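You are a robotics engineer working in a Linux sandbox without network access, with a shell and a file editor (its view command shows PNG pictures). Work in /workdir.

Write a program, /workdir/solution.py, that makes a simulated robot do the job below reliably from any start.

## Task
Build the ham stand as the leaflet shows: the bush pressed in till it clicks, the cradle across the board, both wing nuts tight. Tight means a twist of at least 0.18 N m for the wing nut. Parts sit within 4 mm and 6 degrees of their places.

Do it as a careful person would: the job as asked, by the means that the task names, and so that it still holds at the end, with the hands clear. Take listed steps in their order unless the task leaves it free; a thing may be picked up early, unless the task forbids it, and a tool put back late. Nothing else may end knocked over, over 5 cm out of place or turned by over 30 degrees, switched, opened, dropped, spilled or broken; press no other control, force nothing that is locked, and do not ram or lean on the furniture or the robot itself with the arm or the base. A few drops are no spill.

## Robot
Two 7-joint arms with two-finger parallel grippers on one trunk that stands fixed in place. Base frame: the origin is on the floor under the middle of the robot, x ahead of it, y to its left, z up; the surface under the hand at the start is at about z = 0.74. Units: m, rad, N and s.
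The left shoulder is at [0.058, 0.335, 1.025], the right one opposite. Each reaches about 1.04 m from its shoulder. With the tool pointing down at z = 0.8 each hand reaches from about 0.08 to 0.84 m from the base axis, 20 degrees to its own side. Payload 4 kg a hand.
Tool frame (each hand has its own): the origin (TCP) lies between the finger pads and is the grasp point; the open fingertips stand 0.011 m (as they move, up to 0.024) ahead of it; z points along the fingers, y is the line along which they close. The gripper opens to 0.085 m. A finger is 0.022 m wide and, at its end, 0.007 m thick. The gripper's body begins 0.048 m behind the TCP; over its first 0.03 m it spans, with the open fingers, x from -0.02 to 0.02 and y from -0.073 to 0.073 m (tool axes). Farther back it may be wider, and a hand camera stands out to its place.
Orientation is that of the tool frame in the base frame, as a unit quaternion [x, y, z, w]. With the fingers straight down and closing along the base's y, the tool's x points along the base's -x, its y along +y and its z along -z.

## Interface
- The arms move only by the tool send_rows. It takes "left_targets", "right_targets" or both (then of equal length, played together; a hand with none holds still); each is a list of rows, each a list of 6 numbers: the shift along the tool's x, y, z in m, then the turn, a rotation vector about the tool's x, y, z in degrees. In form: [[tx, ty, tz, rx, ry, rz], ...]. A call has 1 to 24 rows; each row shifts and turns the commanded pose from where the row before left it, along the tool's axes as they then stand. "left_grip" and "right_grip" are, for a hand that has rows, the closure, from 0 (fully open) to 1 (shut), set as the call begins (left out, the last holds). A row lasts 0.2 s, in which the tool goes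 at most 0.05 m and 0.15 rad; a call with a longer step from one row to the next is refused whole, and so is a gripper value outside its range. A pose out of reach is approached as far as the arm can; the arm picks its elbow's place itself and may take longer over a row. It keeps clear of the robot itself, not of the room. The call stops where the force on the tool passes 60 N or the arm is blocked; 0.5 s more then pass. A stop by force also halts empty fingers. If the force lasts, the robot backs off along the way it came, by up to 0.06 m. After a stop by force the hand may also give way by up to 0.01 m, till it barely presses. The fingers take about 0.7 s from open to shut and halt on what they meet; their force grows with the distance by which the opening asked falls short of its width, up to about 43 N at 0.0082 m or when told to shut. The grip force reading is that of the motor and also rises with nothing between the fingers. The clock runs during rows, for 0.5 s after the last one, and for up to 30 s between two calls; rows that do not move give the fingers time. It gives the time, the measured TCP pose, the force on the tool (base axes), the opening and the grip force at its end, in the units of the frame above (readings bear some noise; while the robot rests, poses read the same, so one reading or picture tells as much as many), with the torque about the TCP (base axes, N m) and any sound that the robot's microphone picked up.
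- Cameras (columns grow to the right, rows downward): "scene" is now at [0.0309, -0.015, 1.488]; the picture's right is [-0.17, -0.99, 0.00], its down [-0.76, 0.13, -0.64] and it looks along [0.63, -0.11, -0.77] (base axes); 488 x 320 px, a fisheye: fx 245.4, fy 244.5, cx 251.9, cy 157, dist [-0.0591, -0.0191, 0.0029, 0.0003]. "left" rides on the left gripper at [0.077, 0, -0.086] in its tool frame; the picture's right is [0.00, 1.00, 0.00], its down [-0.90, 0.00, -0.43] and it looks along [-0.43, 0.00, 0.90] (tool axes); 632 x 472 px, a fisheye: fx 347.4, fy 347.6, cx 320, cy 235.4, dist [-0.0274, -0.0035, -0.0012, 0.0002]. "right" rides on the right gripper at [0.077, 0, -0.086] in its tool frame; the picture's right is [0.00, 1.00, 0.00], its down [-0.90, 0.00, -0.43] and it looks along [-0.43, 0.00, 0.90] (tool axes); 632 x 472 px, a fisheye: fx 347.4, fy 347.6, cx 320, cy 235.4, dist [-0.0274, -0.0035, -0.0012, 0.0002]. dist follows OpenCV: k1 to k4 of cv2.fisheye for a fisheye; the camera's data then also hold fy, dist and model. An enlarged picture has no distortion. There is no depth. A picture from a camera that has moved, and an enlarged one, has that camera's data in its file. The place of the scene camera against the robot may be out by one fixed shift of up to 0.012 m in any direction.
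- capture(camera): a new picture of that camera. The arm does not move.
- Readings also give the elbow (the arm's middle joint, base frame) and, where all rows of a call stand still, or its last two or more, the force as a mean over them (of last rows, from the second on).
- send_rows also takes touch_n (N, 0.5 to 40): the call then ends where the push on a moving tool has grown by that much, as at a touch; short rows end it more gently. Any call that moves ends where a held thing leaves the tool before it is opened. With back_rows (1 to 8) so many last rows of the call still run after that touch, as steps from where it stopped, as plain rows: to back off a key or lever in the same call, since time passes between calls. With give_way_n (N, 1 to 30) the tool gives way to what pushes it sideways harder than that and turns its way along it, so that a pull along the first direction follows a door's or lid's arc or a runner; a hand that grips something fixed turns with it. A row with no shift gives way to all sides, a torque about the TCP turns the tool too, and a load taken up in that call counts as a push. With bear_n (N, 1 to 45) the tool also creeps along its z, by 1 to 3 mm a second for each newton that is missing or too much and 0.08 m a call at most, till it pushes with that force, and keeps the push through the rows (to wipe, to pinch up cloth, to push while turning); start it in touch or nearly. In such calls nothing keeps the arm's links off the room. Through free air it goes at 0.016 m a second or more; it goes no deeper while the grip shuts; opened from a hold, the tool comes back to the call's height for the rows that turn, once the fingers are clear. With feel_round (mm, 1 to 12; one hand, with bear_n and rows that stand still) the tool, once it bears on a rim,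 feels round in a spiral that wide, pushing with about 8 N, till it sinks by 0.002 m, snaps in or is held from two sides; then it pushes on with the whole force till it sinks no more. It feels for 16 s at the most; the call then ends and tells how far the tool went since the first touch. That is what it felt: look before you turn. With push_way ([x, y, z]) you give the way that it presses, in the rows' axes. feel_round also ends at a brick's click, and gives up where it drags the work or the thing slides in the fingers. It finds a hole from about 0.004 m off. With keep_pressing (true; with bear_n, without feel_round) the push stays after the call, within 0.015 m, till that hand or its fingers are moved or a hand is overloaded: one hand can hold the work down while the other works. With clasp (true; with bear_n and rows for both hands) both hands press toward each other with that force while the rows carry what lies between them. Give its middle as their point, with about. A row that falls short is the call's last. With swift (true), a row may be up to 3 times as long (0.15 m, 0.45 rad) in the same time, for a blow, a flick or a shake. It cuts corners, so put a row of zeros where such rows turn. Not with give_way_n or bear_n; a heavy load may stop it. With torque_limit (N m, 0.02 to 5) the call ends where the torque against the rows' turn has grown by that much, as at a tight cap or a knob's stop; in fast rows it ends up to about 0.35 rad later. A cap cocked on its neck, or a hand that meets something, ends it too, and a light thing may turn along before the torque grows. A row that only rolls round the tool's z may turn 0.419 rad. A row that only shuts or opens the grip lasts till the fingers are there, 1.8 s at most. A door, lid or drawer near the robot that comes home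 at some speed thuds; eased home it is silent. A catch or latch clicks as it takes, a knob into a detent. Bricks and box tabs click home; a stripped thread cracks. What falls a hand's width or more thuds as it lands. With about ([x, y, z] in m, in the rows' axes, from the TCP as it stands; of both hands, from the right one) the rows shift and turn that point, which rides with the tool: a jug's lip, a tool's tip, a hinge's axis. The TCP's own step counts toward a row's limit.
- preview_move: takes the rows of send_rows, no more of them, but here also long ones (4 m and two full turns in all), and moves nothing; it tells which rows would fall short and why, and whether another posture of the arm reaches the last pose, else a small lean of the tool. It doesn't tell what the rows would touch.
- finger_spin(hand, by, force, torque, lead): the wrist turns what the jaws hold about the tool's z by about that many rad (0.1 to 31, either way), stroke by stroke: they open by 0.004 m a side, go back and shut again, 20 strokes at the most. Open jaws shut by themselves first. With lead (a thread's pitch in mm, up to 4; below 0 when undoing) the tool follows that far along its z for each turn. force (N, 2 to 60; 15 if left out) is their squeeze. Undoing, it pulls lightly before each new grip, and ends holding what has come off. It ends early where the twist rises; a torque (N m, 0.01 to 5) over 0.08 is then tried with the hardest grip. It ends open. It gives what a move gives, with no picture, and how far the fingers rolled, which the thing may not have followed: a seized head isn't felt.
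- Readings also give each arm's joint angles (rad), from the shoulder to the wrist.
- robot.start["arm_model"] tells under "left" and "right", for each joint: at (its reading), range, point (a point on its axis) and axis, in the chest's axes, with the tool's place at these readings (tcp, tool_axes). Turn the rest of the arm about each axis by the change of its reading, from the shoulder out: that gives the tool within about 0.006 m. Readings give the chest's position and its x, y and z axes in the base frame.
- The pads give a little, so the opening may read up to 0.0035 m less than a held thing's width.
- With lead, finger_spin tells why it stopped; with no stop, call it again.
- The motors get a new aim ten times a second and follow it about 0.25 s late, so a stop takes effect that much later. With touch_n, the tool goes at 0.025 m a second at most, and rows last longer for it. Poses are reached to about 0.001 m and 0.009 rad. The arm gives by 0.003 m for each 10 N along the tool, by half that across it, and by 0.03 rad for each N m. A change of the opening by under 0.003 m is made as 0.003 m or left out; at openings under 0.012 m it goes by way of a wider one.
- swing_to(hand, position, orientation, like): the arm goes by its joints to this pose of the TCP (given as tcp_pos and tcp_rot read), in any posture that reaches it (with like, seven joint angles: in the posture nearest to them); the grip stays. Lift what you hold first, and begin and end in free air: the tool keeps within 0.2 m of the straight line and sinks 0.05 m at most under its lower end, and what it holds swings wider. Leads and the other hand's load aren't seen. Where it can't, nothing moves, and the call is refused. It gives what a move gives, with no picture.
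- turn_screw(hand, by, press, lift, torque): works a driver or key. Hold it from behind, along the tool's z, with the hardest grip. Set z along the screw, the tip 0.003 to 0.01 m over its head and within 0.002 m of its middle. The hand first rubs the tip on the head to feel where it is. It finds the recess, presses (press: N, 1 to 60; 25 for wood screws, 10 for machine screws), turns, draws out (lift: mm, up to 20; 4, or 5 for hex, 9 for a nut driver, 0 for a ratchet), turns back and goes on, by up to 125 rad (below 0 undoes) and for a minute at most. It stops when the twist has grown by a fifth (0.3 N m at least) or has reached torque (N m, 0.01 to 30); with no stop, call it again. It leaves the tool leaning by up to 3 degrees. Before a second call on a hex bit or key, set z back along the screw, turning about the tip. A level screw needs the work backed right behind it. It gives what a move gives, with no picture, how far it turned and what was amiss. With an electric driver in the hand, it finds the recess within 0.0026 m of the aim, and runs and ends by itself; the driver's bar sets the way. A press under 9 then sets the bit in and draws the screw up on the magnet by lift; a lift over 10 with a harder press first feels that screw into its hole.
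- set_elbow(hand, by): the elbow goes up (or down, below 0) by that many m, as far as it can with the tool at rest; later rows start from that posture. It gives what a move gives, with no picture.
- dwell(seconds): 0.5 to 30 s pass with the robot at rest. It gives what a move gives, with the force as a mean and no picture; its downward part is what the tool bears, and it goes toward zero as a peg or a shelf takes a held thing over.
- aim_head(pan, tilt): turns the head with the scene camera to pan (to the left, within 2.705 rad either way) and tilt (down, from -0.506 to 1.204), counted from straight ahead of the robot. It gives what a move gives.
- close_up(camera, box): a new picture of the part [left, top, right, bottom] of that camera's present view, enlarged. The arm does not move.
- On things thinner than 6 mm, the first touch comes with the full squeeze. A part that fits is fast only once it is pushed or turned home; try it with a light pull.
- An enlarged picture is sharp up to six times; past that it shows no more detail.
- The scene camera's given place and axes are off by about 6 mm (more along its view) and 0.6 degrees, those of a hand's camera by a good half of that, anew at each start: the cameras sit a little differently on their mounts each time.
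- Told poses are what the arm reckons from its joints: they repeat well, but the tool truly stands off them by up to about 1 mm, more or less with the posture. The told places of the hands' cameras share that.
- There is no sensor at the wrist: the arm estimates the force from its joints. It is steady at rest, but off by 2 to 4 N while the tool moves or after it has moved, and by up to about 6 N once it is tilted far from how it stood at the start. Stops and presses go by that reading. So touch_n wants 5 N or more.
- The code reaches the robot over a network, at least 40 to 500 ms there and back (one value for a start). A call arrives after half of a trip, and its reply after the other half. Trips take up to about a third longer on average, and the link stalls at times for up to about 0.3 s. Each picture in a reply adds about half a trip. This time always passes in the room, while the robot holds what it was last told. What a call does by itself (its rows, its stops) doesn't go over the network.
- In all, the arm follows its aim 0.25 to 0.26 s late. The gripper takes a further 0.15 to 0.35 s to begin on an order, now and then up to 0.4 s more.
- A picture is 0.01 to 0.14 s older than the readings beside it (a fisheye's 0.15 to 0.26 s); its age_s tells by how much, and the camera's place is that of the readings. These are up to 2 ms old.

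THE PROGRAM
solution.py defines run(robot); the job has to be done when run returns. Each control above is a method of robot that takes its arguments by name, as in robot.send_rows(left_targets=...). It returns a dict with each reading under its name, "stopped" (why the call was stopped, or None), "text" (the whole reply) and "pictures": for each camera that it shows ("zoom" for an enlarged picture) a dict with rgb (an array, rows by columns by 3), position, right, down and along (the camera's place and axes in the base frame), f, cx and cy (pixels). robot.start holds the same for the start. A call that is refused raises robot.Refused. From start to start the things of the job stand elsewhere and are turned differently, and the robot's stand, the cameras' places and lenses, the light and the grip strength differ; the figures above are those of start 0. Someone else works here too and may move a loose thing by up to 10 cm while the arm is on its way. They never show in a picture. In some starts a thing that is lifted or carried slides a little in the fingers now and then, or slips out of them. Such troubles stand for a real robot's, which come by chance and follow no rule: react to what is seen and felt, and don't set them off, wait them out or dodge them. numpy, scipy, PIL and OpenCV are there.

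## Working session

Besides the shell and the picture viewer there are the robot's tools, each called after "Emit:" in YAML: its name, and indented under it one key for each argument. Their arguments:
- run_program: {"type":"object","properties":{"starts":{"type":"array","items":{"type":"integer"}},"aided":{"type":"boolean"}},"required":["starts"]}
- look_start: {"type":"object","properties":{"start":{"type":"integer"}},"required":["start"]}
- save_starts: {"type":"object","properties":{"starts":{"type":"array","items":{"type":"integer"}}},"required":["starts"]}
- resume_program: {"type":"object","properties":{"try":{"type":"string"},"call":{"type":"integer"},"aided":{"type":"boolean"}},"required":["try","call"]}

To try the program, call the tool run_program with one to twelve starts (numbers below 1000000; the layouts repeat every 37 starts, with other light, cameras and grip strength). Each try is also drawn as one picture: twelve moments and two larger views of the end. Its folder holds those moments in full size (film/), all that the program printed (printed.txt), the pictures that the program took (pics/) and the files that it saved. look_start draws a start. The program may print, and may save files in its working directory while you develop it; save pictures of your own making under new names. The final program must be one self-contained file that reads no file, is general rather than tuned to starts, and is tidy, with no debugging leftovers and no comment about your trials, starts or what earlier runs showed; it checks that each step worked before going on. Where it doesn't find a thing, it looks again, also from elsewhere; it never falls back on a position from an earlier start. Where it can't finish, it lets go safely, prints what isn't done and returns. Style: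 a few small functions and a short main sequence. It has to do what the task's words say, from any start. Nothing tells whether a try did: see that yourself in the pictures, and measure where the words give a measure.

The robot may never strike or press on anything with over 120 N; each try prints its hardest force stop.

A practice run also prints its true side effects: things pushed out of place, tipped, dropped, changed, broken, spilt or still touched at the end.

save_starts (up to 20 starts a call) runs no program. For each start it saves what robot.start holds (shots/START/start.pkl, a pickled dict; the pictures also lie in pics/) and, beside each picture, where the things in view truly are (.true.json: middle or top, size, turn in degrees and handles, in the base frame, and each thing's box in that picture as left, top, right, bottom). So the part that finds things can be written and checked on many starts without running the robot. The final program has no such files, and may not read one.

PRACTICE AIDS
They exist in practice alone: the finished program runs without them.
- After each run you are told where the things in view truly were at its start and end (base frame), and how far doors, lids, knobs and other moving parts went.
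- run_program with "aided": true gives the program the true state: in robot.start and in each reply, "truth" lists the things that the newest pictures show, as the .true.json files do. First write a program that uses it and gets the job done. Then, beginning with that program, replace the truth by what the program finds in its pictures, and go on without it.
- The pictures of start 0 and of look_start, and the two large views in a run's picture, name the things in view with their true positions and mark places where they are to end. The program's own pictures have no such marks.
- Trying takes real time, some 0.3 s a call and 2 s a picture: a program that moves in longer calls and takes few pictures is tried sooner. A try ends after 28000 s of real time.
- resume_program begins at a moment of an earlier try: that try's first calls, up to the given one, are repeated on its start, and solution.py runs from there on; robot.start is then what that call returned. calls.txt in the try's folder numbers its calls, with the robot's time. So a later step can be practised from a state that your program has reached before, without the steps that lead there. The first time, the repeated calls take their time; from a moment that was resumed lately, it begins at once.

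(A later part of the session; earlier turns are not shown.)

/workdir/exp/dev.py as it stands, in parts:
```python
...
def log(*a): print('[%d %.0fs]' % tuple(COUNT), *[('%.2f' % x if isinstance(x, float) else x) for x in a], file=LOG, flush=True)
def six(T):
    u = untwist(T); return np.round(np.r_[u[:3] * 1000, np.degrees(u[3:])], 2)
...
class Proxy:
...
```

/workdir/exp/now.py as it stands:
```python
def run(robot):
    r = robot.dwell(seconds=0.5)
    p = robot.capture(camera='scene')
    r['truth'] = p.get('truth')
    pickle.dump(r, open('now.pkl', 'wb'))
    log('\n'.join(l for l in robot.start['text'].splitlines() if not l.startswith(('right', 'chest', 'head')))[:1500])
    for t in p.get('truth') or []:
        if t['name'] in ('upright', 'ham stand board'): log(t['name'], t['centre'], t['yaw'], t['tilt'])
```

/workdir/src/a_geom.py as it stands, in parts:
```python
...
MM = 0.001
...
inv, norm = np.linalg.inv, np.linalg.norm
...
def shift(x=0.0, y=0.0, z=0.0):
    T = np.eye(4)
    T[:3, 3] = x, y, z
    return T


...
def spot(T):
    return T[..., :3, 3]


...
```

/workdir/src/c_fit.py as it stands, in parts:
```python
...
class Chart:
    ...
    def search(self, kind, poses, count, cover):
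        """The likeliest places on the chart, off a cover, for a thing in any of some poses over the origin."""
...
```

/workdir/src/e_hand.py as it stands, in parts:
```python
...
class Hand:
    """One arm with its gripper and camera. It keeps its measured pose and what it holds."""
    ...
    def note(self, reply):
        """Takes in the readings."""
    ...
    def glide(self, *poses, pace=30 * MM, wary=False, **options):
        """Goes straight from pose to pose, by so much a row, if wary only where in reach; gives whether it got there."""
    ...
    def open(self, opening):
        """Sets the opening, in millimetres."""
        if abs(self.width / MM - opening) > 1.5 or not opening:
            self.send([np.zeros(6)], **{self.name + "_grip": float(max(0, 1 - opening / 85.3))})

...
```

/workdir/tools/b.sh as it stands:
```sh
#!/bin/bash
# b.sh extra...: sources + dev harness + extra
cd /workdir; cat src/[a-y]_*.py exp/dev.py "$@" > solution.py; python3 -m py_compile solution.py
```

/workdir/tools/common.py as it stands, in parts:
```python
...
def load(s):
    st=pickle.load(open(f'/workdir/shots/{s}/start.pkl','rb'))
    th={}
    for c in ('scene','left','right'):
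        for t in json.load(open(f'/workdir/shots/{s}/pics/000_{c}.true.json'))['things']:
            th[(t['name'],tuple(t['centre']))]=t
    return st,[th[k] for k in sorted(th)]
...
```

```bash
cd /workdir; for r in $(ls -d runs/06[3-9]_start34); do echo $r; cat $r/log.txt | cut -c1-330; done
```

```text
runs/064_start34
[0 0s] 1.28 times; it has an f, cx and cy of its own
[0 0s] ham stand board [0.675, 0.07, 0.753] -90.00 0
[0 0s] upright [0.717, 0.204, 0.867] -90.00 0
[0 0s] upright [0.525, -0.042, 0.856] 180.00 0
runs/065_start34
[0 0s] clock: 733.0
left_tcp_pos: [0.4663, -0.0414, 0.9019]
left_tcp_rot: [-0.003, 0.925, -0.001, 0.381]
left_wrist_force: [0.7, -2.4, -1.1]
left_moment: [0.31, 0.08, 0.21]
left_width: 0.016
left_finger_force: 40.7
left_joint angles: [0.576, 0.747, -0.796, 1.909, 1.581, 1.175, 0.866]
left_elbow: [0.301, 0.1819, 1.337]
left joints allow a turn about the tool's z of: [2.094, -3.84]
[0 0s] ham stand board [0.675, 0.07, 0.753] -90.00 0
[0 0s] upright [0.717, 0.204, 0.867] -90.00 0
[0 0s] upright [0.49, -0.041, 0.927] -180.00 0
runs/066_start34
[0 0s] clock: 741.0
left_tcp_pos: [0.6328, 0.2278, 0.9971]
left_tcp_rot: [0.655, 0.654, -0.269, 0.267]
left_wrist_force: [-0.1, -2.6, -2.7]
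left_moment: [0.38, -0.1, -0.04]
left_width: 0.016
left_finger_force: 40.7
left_joint angles: [-0.464, 0.836, -0.571, 1.154, -0.377, 1.304, -1.407]
left_elbow: [0.334, 0.4739, 1.309]
[0 0s] ham stand board [0.675, 0.07, 0.753] -90.00 0
[0 0s] upright [0.717, 0.204, 0.867] -90.00 0
[0 0s] upright [0.633, 0.205, 1.021] 90.00 0
```

Emit:
resume_program:
  try: "062_start34"
  call: 386
  aided: true

```text
start 34: the program ran to its end; ended at 744 s after 2 calls; force stops 0; side effects: ham cheek1 is still touched; picture: runs/067_start34/film.png
truly, at the start (base frame, m): ham stand board middle [0.675, 0.07, 0.753], turned -90.0 degrees; upright middle [0.609, 0.471, 0.752], turned -88.0 degrees; spacer sleeve middle [0.549, 0.321, 0.759], turned -88.0 degrees; upright middle [0.612, 0.385, 0.752], turned -88.0 degrees; spacer sleeve middle [0.679, 0.326, 0.759], turned -88.0 degrees; brace panel middle [0.59, -0.215, 0.758], turned 89.0 degrees; hoof saddle middle [0.71, -0.199, 0.757], turned -90.0 degrees; clamp bar middle [0.71, -0.267, 0.756], turned -90.0 degrees; hip cradle middle [0.665, -0.367, 0.763], turned 9.0 degrees; drip dish middle [0.588, -0.323, 0.754], turned -1.0 degrees; wing nut middle [0.516, -0.188, 0.751], turned 117.0 degrees; wing nut middle [0.492, -0.248, 0.751], turned 12.0 degrees; swivel bush middle [0.488, -0.353, 0.755], turned -128.0 degrees; green spares tray middle [0.625, -0.265, 0.751], turned -90.0 degrees; green parts tray middle [0.616, 0.408, 0.746], turned -88.0 degrees
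truly, at the end (base frame, m): ham stand board middle [0.675, 0.07, 0.753], turned -90.0 degrees; upright middle [0.717, 0.204, 0.867], turned -90.0 degrees; spacer sleeve middle [0.549, 0.321, 0.759], turned -88.0 degrees; upright middle [0.633, 0.204, 0.902], turned 90.0 degrees; spacer sleeve middle [0.679, 0.326, 0.759], turned -88.0 degrees; brace panel middle [0.59, -0.215, 0.758], turned -101.0 degrees; hoof saddle middle [0.71, -0.199, 0.757], turned -90.0 degrees; clamp bar middle [0.71, -0.267, 0.756], turned -90.0 degrees; hip cradle middle [0.675, -0.055, 0.797], turned -90.0 degrees; drip dish middle [0.676, 0.079, 0.771], turned -90.0 degrees; wing nut middle [0.516, -0.188, 0.751], turned 117.0 degrees; wing nut middle [0.492, -0.248, 0.751], turned 12.0 degrees; swivel bush middle [0.675, -0.055, 0.765], turned 15.0 degrees; green parts tray middle [0.616, 0.408, 0.746], turned -88.0 degrees; ham stand leaflet middle [0.991, 0.043, 0.873], turned -89.0 degrees; green spares tray middle [0.625, -0.265, 0.751], turned -90.0 degrees
```

Emit:
resume_program:
  try: "062_start34"
  call: 388
  aided: true

```text
start 34: the program ran to its end; ended at 747 s after 2 calls; force stops 0; side effects: ham cheek1 is still touched; picture: runs/068_start34/film.png
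truly, at the start (base frame, m): ham stand board middle [0.675, 0.07, 0.753], turned -90.0 degrees; upright middle [0.609, 0.471, 0.752], turned -88.0 degrees; spacer sleeve middle [0.549, 0.321, 0.759], turned -88.0 degrees; upright middle [0.612, 0.385, 0.752], turned -88.0 degrees; spacer sleeve middle [0.679, 0.326, 0.759], turned -88.0 degrees; brace panel middle [0.59, -0.215, 0.758], turned 89.0 degrees; hoof saddle middle [0.71, -0.199, 0.757], turned -90.0 degrees; clamp bar middle [0.71, -0.267, 0.756], turned -90.0 degrees; hip cradle middle [0.665, -0.367, 0.763], turned 9.0 degrees; drip dish middle [0.588, -0.323, 0.754], turned -1.0 degrees; wing nut middle [0.516, -0.188, 0.751], turned 117.0 degrees; wing nut middle [0.492, -0.248, 0.751], turned 12.0 degrees; swivel bush middle [0.488, -0.353, 0.755], turned -128.0 degrees; green spares tray middle [0.625, -0.265, 0.751], turned -90.0 degrees; green parts tray middle [0.616, 0.408, 0.746], turned -88.0 degrees
truly, at the end (base frame, m): ham stand board middle [0.675, 0.07, 0.753], turned -90.0 degrees; upright middle [0.717, 0.204, 0.867], turned -90.0 degrees; spacer sleeve middle [0.549, 0.321, 0.759], turned -88.0 degrees; upright middle [0.525, 0.033, 0.869], turned 60.0 degrees; spacer sleeve middle [0.679, 0.326, 0.759], turned -88.0 degrees; brace panel middle [0.59, -0.215, 0.758], turned -101.0 degrees; hoof saddle middle [0.71, -0.199, 0.757], turned -90.0 degrees; clamp bar middle [0.71, -0.267, 0.756], turned -90.0 degrees; hip cradle middle [0.675, -0.055, 0.797], turned -90.0 degrees; drip dish middle [0.676, 0.079, 0.771], turned -90.0 degrees; wing nut middle [0.516, -0.188, 0.751], turned 117.0 degrees; wing nut middle [0.492, -0.248, 0.751], turned 12.0 degrees; swivel bush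 middle [0.675, -0.055, 0.765], turned 15.0 degrees; green spares tray middle [0.625, -0.265, 0.751], turned -90.0 degrees; green parts tray middle [0.616, 0.408, 0.746], turned -88.0 degrees; ham stand leaflet middle [0.991, 0.043, 0.873], turned -89.0 degrees
```

Emit:
resume_program:
  try: "062_start34"
  call: 389
  aided: true

```text
start 34: the program ran to its end; ended at 748 s after 2 calls; force stops 0; side effects: ham cheek1 is still touched; picture: runs/069_start34/film.png
truly, at the start (base frame, m): ham stand board middle [0.675, 0.07, 0.753], turned -90.0 degrees; upright middle [0.609, 0.471, 0.752], turned -88.0 degrees; spacer sleeve middle [0.549, 0.321, 0.759], turned -88.0 degrees; upright middle [0.612, 0.385, 0.752], turned -88.0 degrees; spacer sleeve middle [0.679, 0.326, 0.759], turned -88.0 degrees; brace panel middle [0.59, -0.215, 0.758], turned 89.0 degrees; hoof saddle middle [0.71, -0.199, 0.757], turned -90.0 degrees; clamp bar middle [0.71, -0.267, 0.756], turned -90.0 degrees; hip cradle middle [0.665, -0.367, 0.763], turned 9.0 degrees; drip dish middle [0.588, -0.323, 0.754], turned -1.0 degrees; wing nut middle [0.516, -0.188, 0.751], turned 117.0 degrees; wing nut middle [0.492, -0.248, 0.751], turned 12.0 degrees; swivel bush middle [0.488, -0.353, 0.755], turned -128.0 degrees; green spares tray middle [0.625, -0.265, 0.751], turned -90.0 degrees; green parts tray middle [0.616, 0.408, 0.746], turned -88.0 degrees
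truly, at the end (base frame, m): ham stand board middle [0.675, 0.07, 0.753], turned -90.0 degrees; upright middle [0.717, 0.204, 0.867], turned -90.0 degrees; spacer sleeve middle [0.549, 0.321, 0.759], turned -88.0 degrees; upright middle [0.525, 0.033, 0.869], turned 60.0 degrees; spacer sleeve middle [0.679, 0.326, 0.759], turned -88.0 degrees; brace panel middle [0.59, -0.215, 0.758], turned -101.0 degrees; hoof saddle middle [0.71, -0.199, 0.757], turned -90.0 degrees; clamp bar middle [0.71, -0.267, 0.756], turned -90.0 degrees; hip cradle middle [0.675, -0.055, 0.797], turned -90.0 degrees; drip dish middle [0.676, 0.079, 0.771], turned -90.0 degrees; wing nut middle [0.516, -0.188, 0.751], turned 117.0 degrees; wing nut middle [0.492, -0.248, 0.751], turned 12.0 degrees; swivel bush middle [0.675, -0.055, 0.765], turned 15.0 degrees; green spares tray middle [0.625, -0.265, 0.751], turned -90.0 degrees; green parts tray middle [0.616, 0.408, 0.746], turned -88.0 degrees; ham stand leaflet middle [0.991, 0.043, 0.873], turned -89.0 degrees
```

Emit:
resume_program:
  try: "062_start34"
  call: 391
  aided: true

```text
start 34: the program ran to its end; ended at 752 s after 2 calls; force stops 0; side effects: ham cheek1 is still touched; picture: runs/070_start34/film.png
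truly, at the start (base frame, m): ham stand board middle [0.675, 0.07, 0.753], turned -90.0 degrees; upright middle [0.609, 0.471, 0.752], turned -88.0 degrees; spacer sleeve middle [0.549, 0.321, 0.759], turned -88.0 degrees; upright middle [0.612, 0.385, 0.752], turned -88.0 degrees; spacer sleeve middle [0.679, 0.326, 0.759], turned -88.0 degrees; brace panel middle [0.59, -0.215, 0.758], turned 89.0 degrees; hoof saddle middle [0.71, -0.199, 0.757], turned -90.0 degrees; clamp bar middle [0.71, -0.267, 0.756], turned -90.0 degrees; hip cradle middle [0.665, -0.367, 0.763], turned 9.0 degrees; drip dish middle [0.588, -0.323, 0.754], turned -1.0 degrees; wing nut middle [0.516, -0.188, 0.751], turned 117.0 degrees; wing nut middle [0.492, -0.248, 0.751], turned 12.0 degrees; swivel bush middle [0.488, -0.353, 0.755], turned -128.0 degrees; green spares tray middle [0.625, -0.265, 0.751], turned -90.0 degrees; green parts tray middle [0.616, 0.408, 0.746], turned -88.0 degrees
truly, at the end (base frame, m): ham stand board middle [0.675, 0.07, 0.753], turned -90.0 degrees; upright middle [0.717, 0.204, 0.867], turned -90.0 degrees; upright middle [0.524, 0.03, 0.856], turned 60.0 degrees; brace panel middle [0.59, -0.215, 0.758], turned -101.0 degrees; hoof saddle middle [0.71, -0.199, 0.757], turned -90.0 degrees; clamp bar middle [0.71, -0.267, 0.756], turned -90.0 degrees; hip cradle middle [0.675, -0.055, 0.797], turned -90.0 degrees; drip dish middle [0.676, 0.079, 0.771], turned -90.0 degrees; wing nut middle [0.516, -0.188, 0.751], turned 117.0 degrees; wing nut middle [0.492, -0.248, 0.751], turned 12.0 degrees; swivel bush middle [0.675, -0.055, 0.765], turned 15.0 degrees; green spares tray middle [0.625, -0.265, 0.751], turned -90.0 degrees; green parts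 tray middle [0.616, 0.408, 0.746], turned -88.0 degrees; ham stand leaflet middle [0.991, 0.043, 0.873], turned -89.0 degrees
```

```bash
cd /workdir; for r in $(ls -d runs/06[7-9]_start34 runs/07?_start34); do echo $r; cat $r/log.txt | cut -c1-330; done
```

```text
runs/067_start34
[0 0s] clock: 742.5
left_tcp_pos: [0.6337, 0.2277, 0.8767]
left_tcp_rot: [0.654, 0.652, -0.271, 0.271]
left_wrist_force: [-0.4, -1.3, -1.8]
left_moment: [0.36, -0.2, -0.03]
left_width: 0.016
left_finger_force: 40.7
left_joint angles: [-0.476, 0.993, -0.56, 1.279, -0.36, 1.084, -1.257]
left_elbow: [0.369, 0.4959, 1.257]
left joints allow a turn about the tool's z of: [5.236, -2.094]
[0 0s] ham stand board [0.675, 0.07, 0.753] -90.00 0
[0 0s] upright [0.717, 0.204, 0.867] -90.00 0
[0 0s] upright [0.633, 0.204, 0.902] 90.00 0
runs/068_start34
[0 0s] clock: 745.7
left_tcp_pos: [0.5371, 0.0544, 0.8443]
left_tcp_rot: [0.8, 0.468, -0.326, 0.186]
left_wrist_force: [-0.1, -1.0, -2.7]
left_moment: [0.43, 0.14, -0.13]
left_width: 0.016
left_finger_force: 40.7
left_joint angles: [-0.141, 1.063, -0.607, 1.265, -0.232, 1.148, -1.189]
left_elbow: [0.421, 0.3879, 1.233]
left joints allow a turn about the tool's z of: [5.061, -2.269]
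[0 0s] ham stand board [0.675, 0.07, 0.753] -90.00 0
[0 0s] upright [0.717, 0.204, 0.867] -90.00 0
[0 0s] upright [0.525, 0.033, 0.869] 60.00 1
runs/069_start34
[0 0s] clock: 746.6
left_tcp_pos: [0.5365, 0.0534, 0.8447]
left_tcp_rot: [0.799, 0.469, -0.326, 0.186]
left_wrist_force: [-0.1, -1.3, -2.9]
left_mean force: [-0.09, -1.32, -2.9]
left_moment: [0.3, 0.17, -0.13]
left_width: 0.016
left_finger_force: 40.9
left_joint angles: [-0.141, 1.063, -0.611, 1.267, -0.23, 1.147, -1.192]
left_elbow: [0.421, 0.388, 1.2328]
left joints allow a turn about the tool's z of: [5.061, -2.269]
[0 0s] ham stand board [0.675, 0.07, 0.753] -90.00 0
[0 0s] upright [0.717, 0.204, 0.867] -90.00 0
[0 0s] upright [0.525, 0.033, 0.869] 60.00 1
runs/070_start34
[0 0s] clock: 750.8
left_tcp_pos: [0.5358, 0.0498, 0.8314]
left_tcp_rot: [0.801, 0.462, -0.328, 0.194]
left_wrist_force: [-0.7, -3.7, -2.0]
left_moment: [0.36, 0.02, -0.07]
left_width: 0.016
left_finger_force: 40.7
left_joint angles: [-0.14, 1.087, -0.607, 1.276, -0.241, 1.121, -1.154]
left_elbow: [0.426, 0.3879, 1.224]
left joints allow a turn about the tool's z of: [5.061, -2.269]
stopped in row 12 (left hand): the force on the tool changed by as much as was asked; the commanded pose now lies on the row's line, as far along as the tool got
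[0 0s] ham stand board [0.675, 0.07, 0.753] -90.00 0
[0 0s] upright [0.717, 0.204, 0.867] -90.00 0
[0 0s] upright [0.524, 0.03, 0.856] 60.00 0
```

```bash
cd /workdir; sed -i "s/    for t in p.get('truth') or \[\]:/    log('stopped:', robot.start.get('stopped'), 'after dwell', r['left_tcp_pos'])\n    for t in p.get('truth') or []:/" exp/now.py; tools/b.sh exp/now.py
```

```text
(no output)
```

Emit:
resume_program:
  try: "062_start34"
  call: 387
  aided: true

```text
start 34: the program ran to its end; ended at 745 s after 2 calls; force stops 0; side effects: ham cheek1 is still touched; picture: runs/071_start34/film.png
truly, at the start (base frame, m): ham stand board middle [0.675, 0.07, 0.753], turned -90.0 degrees; upright middle [0.609, 0.471, 0.752], turned -88.0 degrees; spacer sleeve middle [0.549, 0.321, 0.759], turned -88.0 degrees; upright middle [0.612, 0.385, 0.752], turned -88.0 degrees; spacer sleeve middle [0.679, 0.326, 0.759], turned -88.0 degrees; brace panel middle [0.59, -0.215, 0.758], turned 89.0 degrees; hoof saddle middle [0.71, -0.199, 0.757], turned -90.0 degrees; clamp bar middle [0.71, -0.267, 0.756], turned -90.0 degrees; hip cradle middle [0.665, -0.367, 0.763], turned 9.0 degrees; drip dish middle [0.588, -0.323, 0.754], turned -1.0 degrees; wing nut middle [0.516, -0.188, 0.751], turned 117.0 degrees; wing nut middle [0.492, -0.248, 0.751], turned 12.0 degrees; swivel bush middle [0.488, -0.353, 0.755], turned -128.0 degrees; green spares tray middle [0.625, -0.265, 0.751], turned -90.0 degrees; green parts tray middle [0.616, 0.408, 0.746], turned -88.0 degrees
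truly, at the end (base frame, m): ham stand board middle [0.675, 0.07, 0.753], turned -90.0 degrees; upright middle [0.717, 0.204, 0.867], turned -90.0 degrees; spacer sleeve middle [0.549, 0.321, 0.759], turned -88.0 degrees; upright middle [0.633, 0.204, 0.902], turned 90.0 degrees; spacer sleeve middle [0.679, 0.326, 0.759], turned -88.0 degrees; brace panel middle [0.59, -0.215, 0.758], turned -101.0 degrees; hoof saddle middle [0.71, -0.199, 0.757], turned -90.0 degrees; clamp bar middle [0.71, -0.267, 0.756], turned -90.0 degrees; hip cradle middle [0.675, -0.055, 0.797], turned -90.0 degrees; drip dish middle [0.676, 0.079, 0.771], turned -90.0 degrees; wing nut middle [0.516, -0.188, 0.751], turned 117.0 degrees; wing nut middle [0.492, -0.248, 0.751], turned 12.0 degrees; swivel bush middle [0.675, -0.055, 0.765], turned 15.0 degrees; green parts tray middle [0.616, 0.408, 0.746], turned -88.0 degrees; ham stand leaflet middle [0.991, 0.043, 0.873], turned -89.0 degrees; green spares tray middle [0.625, -0.265, 0.751], turned -90.0 degrees
```

Emit:
resume_program:
  try: "062_start34"
  call: 390
  aided: true

```text
start 34: the program ran to its end; ended at 749 s after 2 calls; force stops 0; side effects: ham cheek1 is still touched; picture: runs/072_start34/film.png
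truly, at the start (base frame, m): ham stand board middle [0.675, 0.07, 0.753], turned -90.0 degrees; upright middle [0.609, 0.471, 0.752], turned -88.0 degrees; spacer sleeve middle [0.549, 0.321, 0.759], turned -88.0 degrees; upright middle [0.612, 0.385, 0.752], turned -88.0 degrees; spacer sleeve middle [0.679, 0.326, 0.759], turned -88.0 degrees; brace panel middle [0.59, -0.215, 0.758], turned 89.0 degrees; hoof saddle middle [0.71, -0.199, 0.757], turned -90.0 degrees; clamp bar middle [0.71, -0.267, 0.756], turned -90.0 degrees; hip cradle middle [0.665, -0.367, 0.763], turned 9.0 degrees; drip dish middle [0.588, -0.323, 0.754], turned -1.0 degrees; wing nut middle [0.516, -0.188, 0.751], turned 117.0 degrees; wing nut middle [0.492, -0.248, 0.751], turned 12.0 degrees; swivel bush middle [0.488, -0.353, 0.755], turned -128.0 degrees; green spares tray middle [0.625, -0.265, 0.751], turned -90.0 degrees; green parts tray middle [0.616, 0.408, 0.746], turned -88.0 degrees
truly, at the end (base frame, m): ham stand board middle [0.675, 0.07, 0.753], turned -90.0 degrees; upright middle [0.717, 0.204, 0.867], turned -90.0 degrees; upright middle [0.524, 0.03, 0.889], turned 60.0 degrees; brace panel middle [0.59, -0.215, 0.758], turned -101.0 degrees; hoof saddle middle [0.71, -0.199, 0.757], turned -90.0 degrees; clamp bar middle [0.71, -0.267, 0.756], turned -90.0 degrees; hip cradle middle [0.675, -0.055, 0.797], turned -90.0 degrees; drip dish middle [0.676, 0.079, 0.771], turned -90.0 degrees; wing nut middle [0.516, -0.188, 0.751], turned 117.0 degrees; wing nut middle [0.492, -0.248, 0.751], turned 12.0 degrees; swivel bush middle [0.675, -0.055, 0.765], turned 15.0 degrees; green spares tray middle [0.625, -0.265, 0.751], turned -90.0 degrees; green parts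 tray middle [0.616, 0.408, 0.746], turned -88.0 degrees; ham stand leaflet middle [0.991, 0.043, 0.873], turned -89.0 degrees
```

Emit:
resume_program:
  try: "062_start34"
  call: 393
  aided: true

```text
start 34: the program ran to its end; ended at 755 s after 2 calls; force stops 0; side effects: none; picture: runs/073_start34/film.png
truly, at the start (base frame, m): ham stand board middle [0.675, 0.07, 0.753], turned -90.0 degrees; upright middle [0.609, 0.471, 0.752], turned -88.0 degrees; spacer sleeve middle [0.549, 0.321, 0.759], turned -88.0 degrees; upright middle [0.612, 0.385, 0.752], turned -88.0 degrees; spacer sleeve middle [0.679, 0.326, 0.759], turned -88.0 degrees; brace panel middle [0.59, -0.215, 0.758], turned 89.0 degrees; hoof saddle middle [0.71, -0.199, 0.757], turned -90.0 degrees; clamp bar middle [0.71, -0.267, 0.756], turned -90.0 degrees; hip cradle middle [0.665, -0.367, 0.763], turned 9.0 degrees; drip dish middle [0.588, -0.323, 0.754], turned -1.0 degrees; wing nut middle [0.516, -0.188, 0.751], turned 117.0 degrees; wing nut middle [0.492, -0.248, 0.751], turned 12.0 degrees; swivel bush middle [0.488, -0.353, 0.755], turned -128.0 degrees; green spares tray middle [0.625, -0.265, 0.751], turned -90.0 degrees; green parts tray middle [0.616, 0.408, 0.746], turned -88.0 degrees
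truly, at the end (base frame, m): ham stand board middle [0.675, 0.07, 0.753], turned -90.0 degrees; upright middle [0.717, 0.204, 0.867], turned -90.0 degrees; upright middle [0.525, 0.03, 0.856], turned 60.0 degrees; brace panel middle [0.59, -0.215, 0.758], turned -101.0 degrees; hoof saddle middle [0.71, -0.199, 0.757], turned -90.0 degrees; clamp bar middle [0.71, -0.267, 0.756], turned -90.0 degrees; hip cradle middle [0.675, -0.055, 0.797], turned -90.0 degrees; drip dish middle [0.676, 0.079, 0.771], turned -90.0 degrees; wing nut middle [0.516, -0.188, 0.751], turned 117.0 degrees; wing nut middle [0.492, -0.248, 0.751], turned 12.0 degrees; swivel bush middle [0.675, -0.055, 0.765], turned 15.0 degrees; green parts tray middle [0.616, 0.408, 0.746], turned -88.0 degrees; green spares tray middle [0.625, -0.265, 0.751], turned -90.0 degrees; ham stand leaflet middle [0.991, 0.043, 0.873], turned -89.0 degrees
```

```bash
cd /workdir; for r in $(ls -d runs/07[1-9]_start34); do echo $r; cat $r/log.txt | cut -c1-330; done; python3 - <<'E'
import pickle
for r in ('066','067','068'):
    d=pickle.load(open('/workdir/runs/%s_start34/now.pkl'%r,'rb')); print(r,d['left_tcp_pos'],d['left_tcp_rot'])
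E
```

```text
runs/071_start34
[0 0s] clock: 743.5
left_tcp_pos: [0.6337, 0.2273, 0.8769]
left_tcp_rot: [0.655, 0.652, -0.27, 0.27]
left_wrist_force: [-1.0, -1.9, -2.2]
left_mean force: [-1.02, -1.93, -2.12]
left_moment: [0.43, -0.23, 0.04]
left_width: 0.016
left_finger_force: 40.9
left_joint angles: [-0.473, 0.993, -0.56, 1.279, -0.36, 1.086, -1.258]
left_elbow: [0.369, 0.496, 1.2578]
left joints allow a turn about the tool's z of: [5.236, -2.094]
[0 0s] stopped: None after dwell [0.6337, 0.2273, 0.8769]
[0 0s] ham stand board [0.675, 0.07, 0.753] -90.00 0
[0 0s] upright [0.717, 0.204, 0.867] -90.00 0
[0 0s] upright [0.633, 0.204, 0.902] 90.00 0
runs/072_start34
[0 0s] clock: 747.8
left_tcp_pos: [0.5358, 0.0501, 0.8645]
left_tcp_rot: [0.801, 0.462, -0.327, 0.193]
left_wrist_force: [-0.3, -3.1, -2.8]
left_moment: [0.42, -0.11, -0.26]
left_width: 0.016
left_finger_force: 40.7
left_joint angles: [-0.145, 1.035, -0.623, 1.265, -0.243, 1.168, -1.192]
left_elbow: [0.415, 0.3889, 1.243]
left joints allow a turn about the tool's z of: [5.061, -2.269]
[0 0s] stopped: None after dwell [0.536, 0.0502, 0.8645]
[0 0s] ham stand board [0.675, 0.07, 0.753] -90.00 0
[0 0s] upright [0.717, 0.204, 0.867] -90.00 0
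[0 0s] upright [0.524, 0.03, 0.889] 60.00 0
runs/073_start34
[0 0s] clock: 753.6
left_tcp_pos: [0.5532, 0.0808, 0.867]
left_tcp_rot: [0.801, 0.462, -0.327, 0.193]
left_wrist_force: [-0.5, -2.2, -2.0]
left_moment: [0.34, -0.06, -0.21]
left_width: 0.026
left_finger_force: 0.0
left_joint angles: [-0.178, 1.051, -0.6, 1.201, -0.239, 1.246, -1.159]
left_elbow: [0.416, 0.4009, 1.237]
left joints allow a turn about the tool's z of: [5.061, -2.269]
[0 0s] stopped: None after dwell [0.5529, 0.0804, 0.8666]
[0 0s] ham stand board [0.675, 0.07, 0.753] -90.00 0
[0 0s] upright [0.717, 0.204, 0.867] -90.00 0
[0 0s] upright [0.525, 0.03, 0.856] 60.00 0
066 [0.6329, 0.2277, 0.9969] [0.655, 0.654, -0.269, 0.267]
067 [0.6337, 0.2273, 0.8769] [0.655, 0.652, -0.27, 0.27]
068 [0.5364, 0.0534, 0.8449] [0.799, 0.469, -0.326, 0.186]
```

Emit:
resume_program:
  try: "062_start34"
  call: 394
  aided: true

```text
start 34: the program ran to its end; ended at 758 s after 2 calls; force stops 0; side effects: none; picture: runs/074_start34/film.png
truly, at the start (base frame, m): ham stand board middle [0.675, 0.07, 0.753], turned -90.0 degrees; upright middle [0.609, 0.471, 0.752], turned -88.0 degrees; spacer sleeve middle [0.549, 0.321, 0.759], turned -88.0 degrees; upright middle [0.612, 0.385, 0.752], turned -88.0 degrees; spacer sleeve middle [0.679, 0.326, 0.759], turned -88.0 degrees; brace panel middle [0.59, -0.215, 0.758], turned 89.0 degrees; hoof saddle middle [0.71, -0.199, 0.757], turned -90.0 degrees; clamp bar middle [0.71, -0.267, 0.756], turned -90.0 degrees; hip cradle middle [0.665, -0.367, 0.763], turned 9.0 degrees; drip dish middle [0.588, -0.323, 0.754], turned -1.0 degrees; wing nut middle [0.516, -0.188, 0.751], turned 117.0 degrees; wing nut middle [0.492, -0.248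, 0.751], turned 12.0 degrees; swivel bush middle [0.488, -0.353, 0.755], turned -128.0 degrees; green spares tray middle [0.625, -0.265, 0.751], turned -90.0 degrees; green parts tray middle [0.616, 0.408, 0.746], turned -88.0 degrees
truly, at the end (base frame, m): ham stand board middle [0.675, 0.07, 0.753], turned -90.0 degrees; upright middle [0.717, 0.204, 0.867], turned -90.0 degrees; upright middle [0.525, 0.03, 0.856], turned 60.0 degrees; brace panel middle [0.59, -0.215, 0.758], turned -101.0 degrees; hoof saddle middle [0.71, -0.199, 0.757], turned -90.0 degrees; clamp bar middle [0.71, -0.267, 0.756], turned -90.0 degrees; hip cradle middle [0.675, -0.055, 0.797], turned -90.0 degrees; drip dish middle [0.676, 0.079, 0.771], turned -90.0 degrees; wing nut middle [0.516, -0.188, 0.751], turned 117.0 degrees; wing nut middle [0.492, -0.248, 0.751], turned 12.0 degrees; swivel bush middle [0.675, -0.055, 0.765], turned 15.0 degrees; green parts tray middle [0.616, 0.408, 0.746], turned -88.0 degrees; green spares tray middle [0.625, -0.265, 0.751], turned -90.0 degrees; ham stand leaflet middle [0.991, 0.043, 0.873], turned -89.0 degrees
```

Emit:
resume_program:
  try: "062_start34"
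  call: 398
  aided: true

```text
start 34: the program ran to its end; ended at 768 s after 2 calls; force stops 0; side effects: none; picture: runs/075_start34/film.png
truly, at the start (base frame, m): ham stand board middle [0.675, 0.07, 0.753], turned -90.0 degrees; upright middle [0.609, 0.471, 0.752], turned -88.0 degrees; spacer sleeve middle [0.549, 0.321, 0.759], turned -88.0 degrees; upright middle [0.612, 0.385, 0.752], turned -88.0 degrees; spacer sleeve middle [0.679, 0.326, 0.759], turned -88.0 degrees; brace panel middle [0.59, -0.215, 0.758], turned 89.0 degrees; hoof saddle middle [0.71, -0.199, 0.757], turned -90.0 degrees; clamp bar middle [0.71, -0.267, 0.756], turned -90.0 degrees; hip cradle middle [0.665, -0.367, 0.763], turned 9.0 degrees; drip dish middle [0.588, -0.323, 0.754], turned -1.0 degrees; wing nut middle [0.516, -0.188, 0.751], turned 117.0 degrees; wing nut middle [0.492, -0.248, 0.751], turned 12.0 degrees; swivel bush middle [0.488, -0.353, 0.755], turned -128.0 degrees; green spares tray middle [0.625, -0.265, 0.751], turned -90.0 degrees; green parts tray middle [0.616, 0.408, 0.746], turned -88.0 degrees
truly, at the end (base frame, m): ham stand board middle [0.675, 0.07, 0.753], turned -90.0 degrees; upright middle [0.717, 0.204, 0.867], turned -90.0 degrees; spacer sleeve middle [0.549, 0.321, 0.759], turned -88.0 degrees; upright middle [0.525, 0.03, 0.856], turned 60.0 degrees; spacer sleeve middle [0.679, 0.326, 0.759], turned -88.0 degrees; brace panel middle [0.59, -0.215, 0.758], turned -101.0 degrees; hoof saddle middle [0.71, -0.199, 0.757], turned -90.0 degrees; clamp bar middle [0.71, -0.267, 0.756], turned -90.0 degrees; hip cradle middle [0.675, -0.055, 0.797], turned -90.0 degrees; drip dish middle [0.676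, 0.079, 0.771], turned -90.0 degrees; wing nut middle [0.516, -0.188, 0.751], turned 117.0 degrees; wing nut middle [0.492, -0.248, 0.751], turned 12.0 degrees; swivel bush middle [0.675, -0.055, 0.765], turned 15.0 degrees; green spares tray middle [0.625, -0.265, 0.751], turned -90.0 degrees; green parts tray middle [0.616, 0.408, 0.746], turned -88.0 degrees
```

```bash
cd /workdir; for r in $(ls -d runs/07[4-9]_start34); do echo $r; cat $r/log.txt | cut -c1-330; done; cat runs/062_start34/printed.txt | head -5; ls runs/062_start34/film
```

```text
runs/074_start34
[0 0s] clock: 756.3
left_tcp_pos: [0.5708, 0.1111, 0.9026]
left_tcp_rot: [0.801, 0.462, -0.327, 0.193]
left_wrist_force: [-1.2, -2.9, -2.9]
left_moment: [0.3, -0.1, -0.35]
left_width: 0.026
left_finger_force: 0.0
left_joint angles: [-0.208, 1.028, -0.593, 1.1, -0.239, 1.381, -1.168]
left_elbow: [0.41, 0.4099, 1.245]
left joints allow a turn about the tool's z of: [4.887, -2.094]
[0 0s] stopped: None after dwell [0.5705, 0.1108, 0.9022]
[0 0s] ham stand board [0.675, 0.07, 0.753] -90.00 0
[0 0s] upright [0.717, 0.204, 0.867] -90.00 0
[0 0s] upright [0.525, 0.03, 0.856] 60.00 0
runs/075_start34
[0 0s] clock: 766.7
left_tcp_pos: [0.4202, 0.4304, 1.0849]
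left_tcp_rot: [0.502, 0.865, -0.002, 0.0]
left_wrist_force: [1.0, -2.4, -0.6]
left_mean force: [1.03, -2.43, -0.59]
left_moment: [0.47, 0.23, -0.1]
left_width: 0.026
left_finger_force: 0.0
left_joint angles: [-0.333, 0.154, -0.066, 1.564, 0.007, 1.426, -1.824]
left_elbow: [0.119, 0.356, 1.4408]
[0 0s] stopped: None after dwell [0.4202, 0.4304, 1.0849]
[0 0s] ham stand board [0.675, 0.07, 0.753] -90.00 0
[0 0s] upright [0.717, 0.204, 0.867] -90.00 0
[0 0s] upright [0.525, 0.03, 0.856] 60.00 0
Setback: the left arm was held up.
Setback: the left arm was held up.
Setback: no hand gets at the upright.
Setback: no hand gets at the upright.
Setback: no hand gets at the upright.
00_0s.png
01_26s.png
02_61s.png
03_117s.png
04_176s.png
05_256s.png
06_365s.png
07_517s.png
08_680s.png
09_849s.png
10_1003s.png
11_1162s.png
```

```bash
cd /workdir; grep -H " load " runs/*/log.txt | python3 -c "
import sys,re,numpy as np
n=0
for l in sys.stdin:
    m=re.search(r'load (.*?) match ([\d.]+) moved \[(.*?)\] \[(.*?)\]',l)
    if not m: continue
    n+=1; d=np.array(m.group(3).split(),float); r=np.array(m.group(4).split(),float)
    if np.linalg.norm(d)>4.5 or np.linalg.norm(r)>9 or float(m.group(2))<0.55: print(l.split(':')[0][5:16],l.split(':')[1][:16],m.group(1),m.group(2),d,r)
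print(n)"
cat > exp/bump.py <<'E'
def run(robot):
    robot = Proxy(robot)
    try:
        now = robot.start; robot.start = pickle.load(open('/workdir/shots/34/start.pkl', 'rb'))
        h = Hand(robot, 'left'); h.note(now)
        T = shift(-0.012, 0, -0.12 - 0.04) @ h.pose
        ok = h.glide(T); log(ok, (spot(h.pose) - spot(T)) / MM, six(inv(T) @ h.pose), h.force, h.reply['stopped'], h.reply['text'][-400:])
        h.open(0); log((spot(h.pose) - spot(T)) / MM, h.force, h.width)
        for t in robot.capture(camera='scene')['truth']:
            if t['name'] in ('upright', 'ham stand board'): log(t['name'], t['centre'], t['yaw'], t['tilt'])
    except Exception:
        log(traceback.format_exc())
E
tools/b.sh exp/bump.py
```

```text
023_start3/ [759 1245s] v042 wing nut 0.51 [-2.95  1.92  0.15] [0.51 1.12 0.31]
030_start5/ [203 403s] v074  cradle 0.97 [-1.21 -0.03 -7.76] [-0.11 -0.32 -0.  ]
030_start5/ [319 676s] v095  upright 0.75 [ 0.17 -2.36 -4.24] [-9.65  0.03 -0.3 ]
032_start0/ [359 572s] v109  dish 0.84 [1.85 0.77 4.7 ] [ 2.98  0.35 -0.01]
032_start0/ [572 950s] v147  dish 0.71 [-5.1   1.29 -0.74] [-0.2  -0.04 -0.14]
032_start0/ [718 1199s] v172 dish 0.94 [-0.13  2.43 -3.57] [11.59  0.12 -0.14]
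032_start0/ [725 1210s] v173 dish 0.84 [-0.56 -1.21  4.51] [-11.87   0.38   0.18]
032_start0/ [945 1591s] v213 dish 0.70 [-4.75  0.82  1.33] [-0.55  0.21  0.19]
033_start4/ [701 1490s] v183 saddle 0.95 [-0.26 -0.04 -5.61] [-0.13  0.02  0.01]
033_start6/ [600 1061s] v139 upright 0.86 [-0.63 -0.85 -5.07] [-1.87  0.89  0.04]
034_start2/ [129 232s] v064  dish 0.92 [ 0.07 -0.52 -5.13] [ 0.69 -0.03  0.16]
034_start7/ [385 712s] v111  brace 0.88 [ 0.07  1.25 -6.89] [-2.32  0.13 -0.04]
034_start7/ [408 755s] v113  brace 0.94 [ 0.41 -0.11 -5.96] [-0.09 -1.81  0.02]
034_start7/ [616 1130s] v147 wing nut 0.47 [-4.68 -6.59  3.23] [23.65 -2.16  3.25]
038_start10 [132 278s] v073  dish 0.76 [ 3.13 -0.59 -3.7 ] [-0.59 -0.27 -0.08]
039_start13 [731 1565s] v164 wing nut 0.95 [ 1.53 -2.82 -7.22] [-1.32 -1.35  0.76]
040_start16 [123 238s] v066  dish 0.95 [-0.01 -0.32 -6.04] [ 0.57 -0.03  0.1 ]
040_start16 [367 793s] v131  upright 0.86 [-0.7  -0.98 -5.02] [-0.07  0.02  0.02]
043_start20 [198 330s] v073  cradle 0.97 [-2.43  0.18 -7.47] [ 0.15 -0.7   0.06]
043_start20 [236 400s] v081  upright 0.86 [-0.86 -0.07 -5.73] [ 0.17 -0.51  0.07]
047_start57 [124 254s] v059  dish 0.79 [-1.95 -0.29 -4.14] [-0.91  0.23  0.28]
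815
```

Emit:
resume_program:
  try: "062_start34"
  call: 385
  aided: true

```text
start 34: the program ran to its end; ended at 744 s after 3 calls; force stops 0; side effects: ham cheek1 is still touched; picture: runs/076_start34/film.png
truly, at the start (base frame, m): ham stand board middle [0.675, 0.07, 0.753], turned -90.0 degrees; upright middle [0.609, 0.471, 0.752], turned -88.0 degrees; spacer sleeve middle [0.549, 0.321, 0.759], turned -88.0 degrees; upright middle [0.612, 0.385, 0.752], turned -88.0 degrees; spacer sleeve middle [0.679, 0.326, 0.759], turned -88.0 degrees; brace panel middle [0.59, -0.215, 0.758], turned 89.0 degrees; hoof saddle middle [0.71, -0.199, 0.757], turned -90.0 degrees; clamp bar middle [0.71, -0.267, 0.756], turned -90.0 degrees; hip cradle middle [0.665, -0.367, 0.763], turned 9.0 degrees; drip dish middle [0.588, -0.323, 0.754], turned -1.0 degrees; wing nut middle [0.516, -0.188, 0.751], turned 117.0 degrees; wing nut middle [0.492, -0.248, 0.751], turned 12.0 degrees; swivel bush middle [0.488, -0.353, 0.755], turned -128.0 degrees; green spares tray middle [0.625, -0.265, 0.751], turned -90.0 degrees; green parts tray middle [0.616, 0.408, 0.746], turned -88.0 degrees
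truly, at the end (base frame, m): ham stand board middle [0.675, 0.07, 0.753], turned -90.0 degrees; upright middle [0.717, 0.204, 0.867], turned -90.0 degrees; spacer sleeve middle [0.549, 0.321, 0.759], turned -88.0 degrees; upright middle [0.624, 0.208, 0.883], turned 89.0 degrees; spacer sleeve middle [0.679, 0.326, 0.759], turned -88.0 degrees; brace panel middle [0.59, -0.215, 0.758], turned -101.0 degrees; hoof saddle middle [0.71, -0.199, 0.757], turned -90.0 degrees; clamp bar middle [0.71, -0.267, 0.756], turned -90.0 degrees; hip cradle middle [0.675, -0.055, 0.797], turned -90.0 degrees; drip dish middle [0.676, 0.079, 0.771], turned -90.0 degrees; wing nut middle [0.516, -0.188, 0.751], turned 117.0 degrees; wing nut middle [0.492, -0.248, 0.751], turned 12.0 degrees; swivel bush middle [0.675, -0.055, 0.765], turned 15.0 degrees; green parts tray middle [0.616, 0.408, 0.746], turned -88.0 degrees; ham stand leaflet middle [0.991, 0.043, 0.873], turned -89.0 degrees; green spares tray middle [0.625, -0.265, 0.751], turned -90.0 degrees
```

```bash
cd /workdir; cat runs/076_start34/log.txt | cut -c1-400
```

```text
[1 743s] False [ 3.3  2.2 21.6] [-13.58   3.25 -16.95  -0.12  -1.23   0.57] [-3.   5.1 35.4] None ight_moment: [-0.26, 0.24, -0.09]
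right_width: 0.0852
right_finger_force: 0.1
right_joint angles: [-0.244, 0.15, 0.037, 1.569, -0.009, 1.422, -0.763]
right_elbow: [0.12, -0.3501, 1.4411]
left joints allow a turn about the tool's z of: [5.236, -2.269]
chest position: [-0.0008, -0.0001, 1.0246]
chest axes: [[1.0, 0.0, 0.001], [0.0, 1.0, 0.0001], [-0.001, -0.0001, 1.0]]
head pan, tilt: [0.033, 0.702]
[2 744s] [ 3.4  2.1 21.5] [-4.1  5.6 36.2] 0.016
[3 744s] ham stand board [0.675, 0.07, 0.753] -90.00 0
[3 744s] upright [0.717, 0.204, 0.867] -90.00 0
[3 744s] upright [0.624, 0.208, 0.883] 89.00 0
```

```bash
cd /workdir; ls; wc -l src/*.py; ls runs 2>/dev/null | tail -5
```

```text
__pycache__
exp
final_037.py
final_042.py
final_050.py
final_054.py
final_061.py
pics
runs
shots
solution.py
src
src_bak32
src_bak34
src_bak39
src_bak43
src_bak54
src_v1
src_v2
start0
tools
view
   216 src/a_geom.py
   177 src/b_parts.py
   270 src/c_fit.py
    85 src/d_arm.py
   386 src/e_hand.py
   118 src/f_plan.py
    57 src/g_bench.py
   440 src/h_skills.py
   191 src/i_survey.py
    88 src/j_main.py
     7 src/z_run.py
  2035 total
072_start34
073_start34
074_start34
075_start34
076_start34
```

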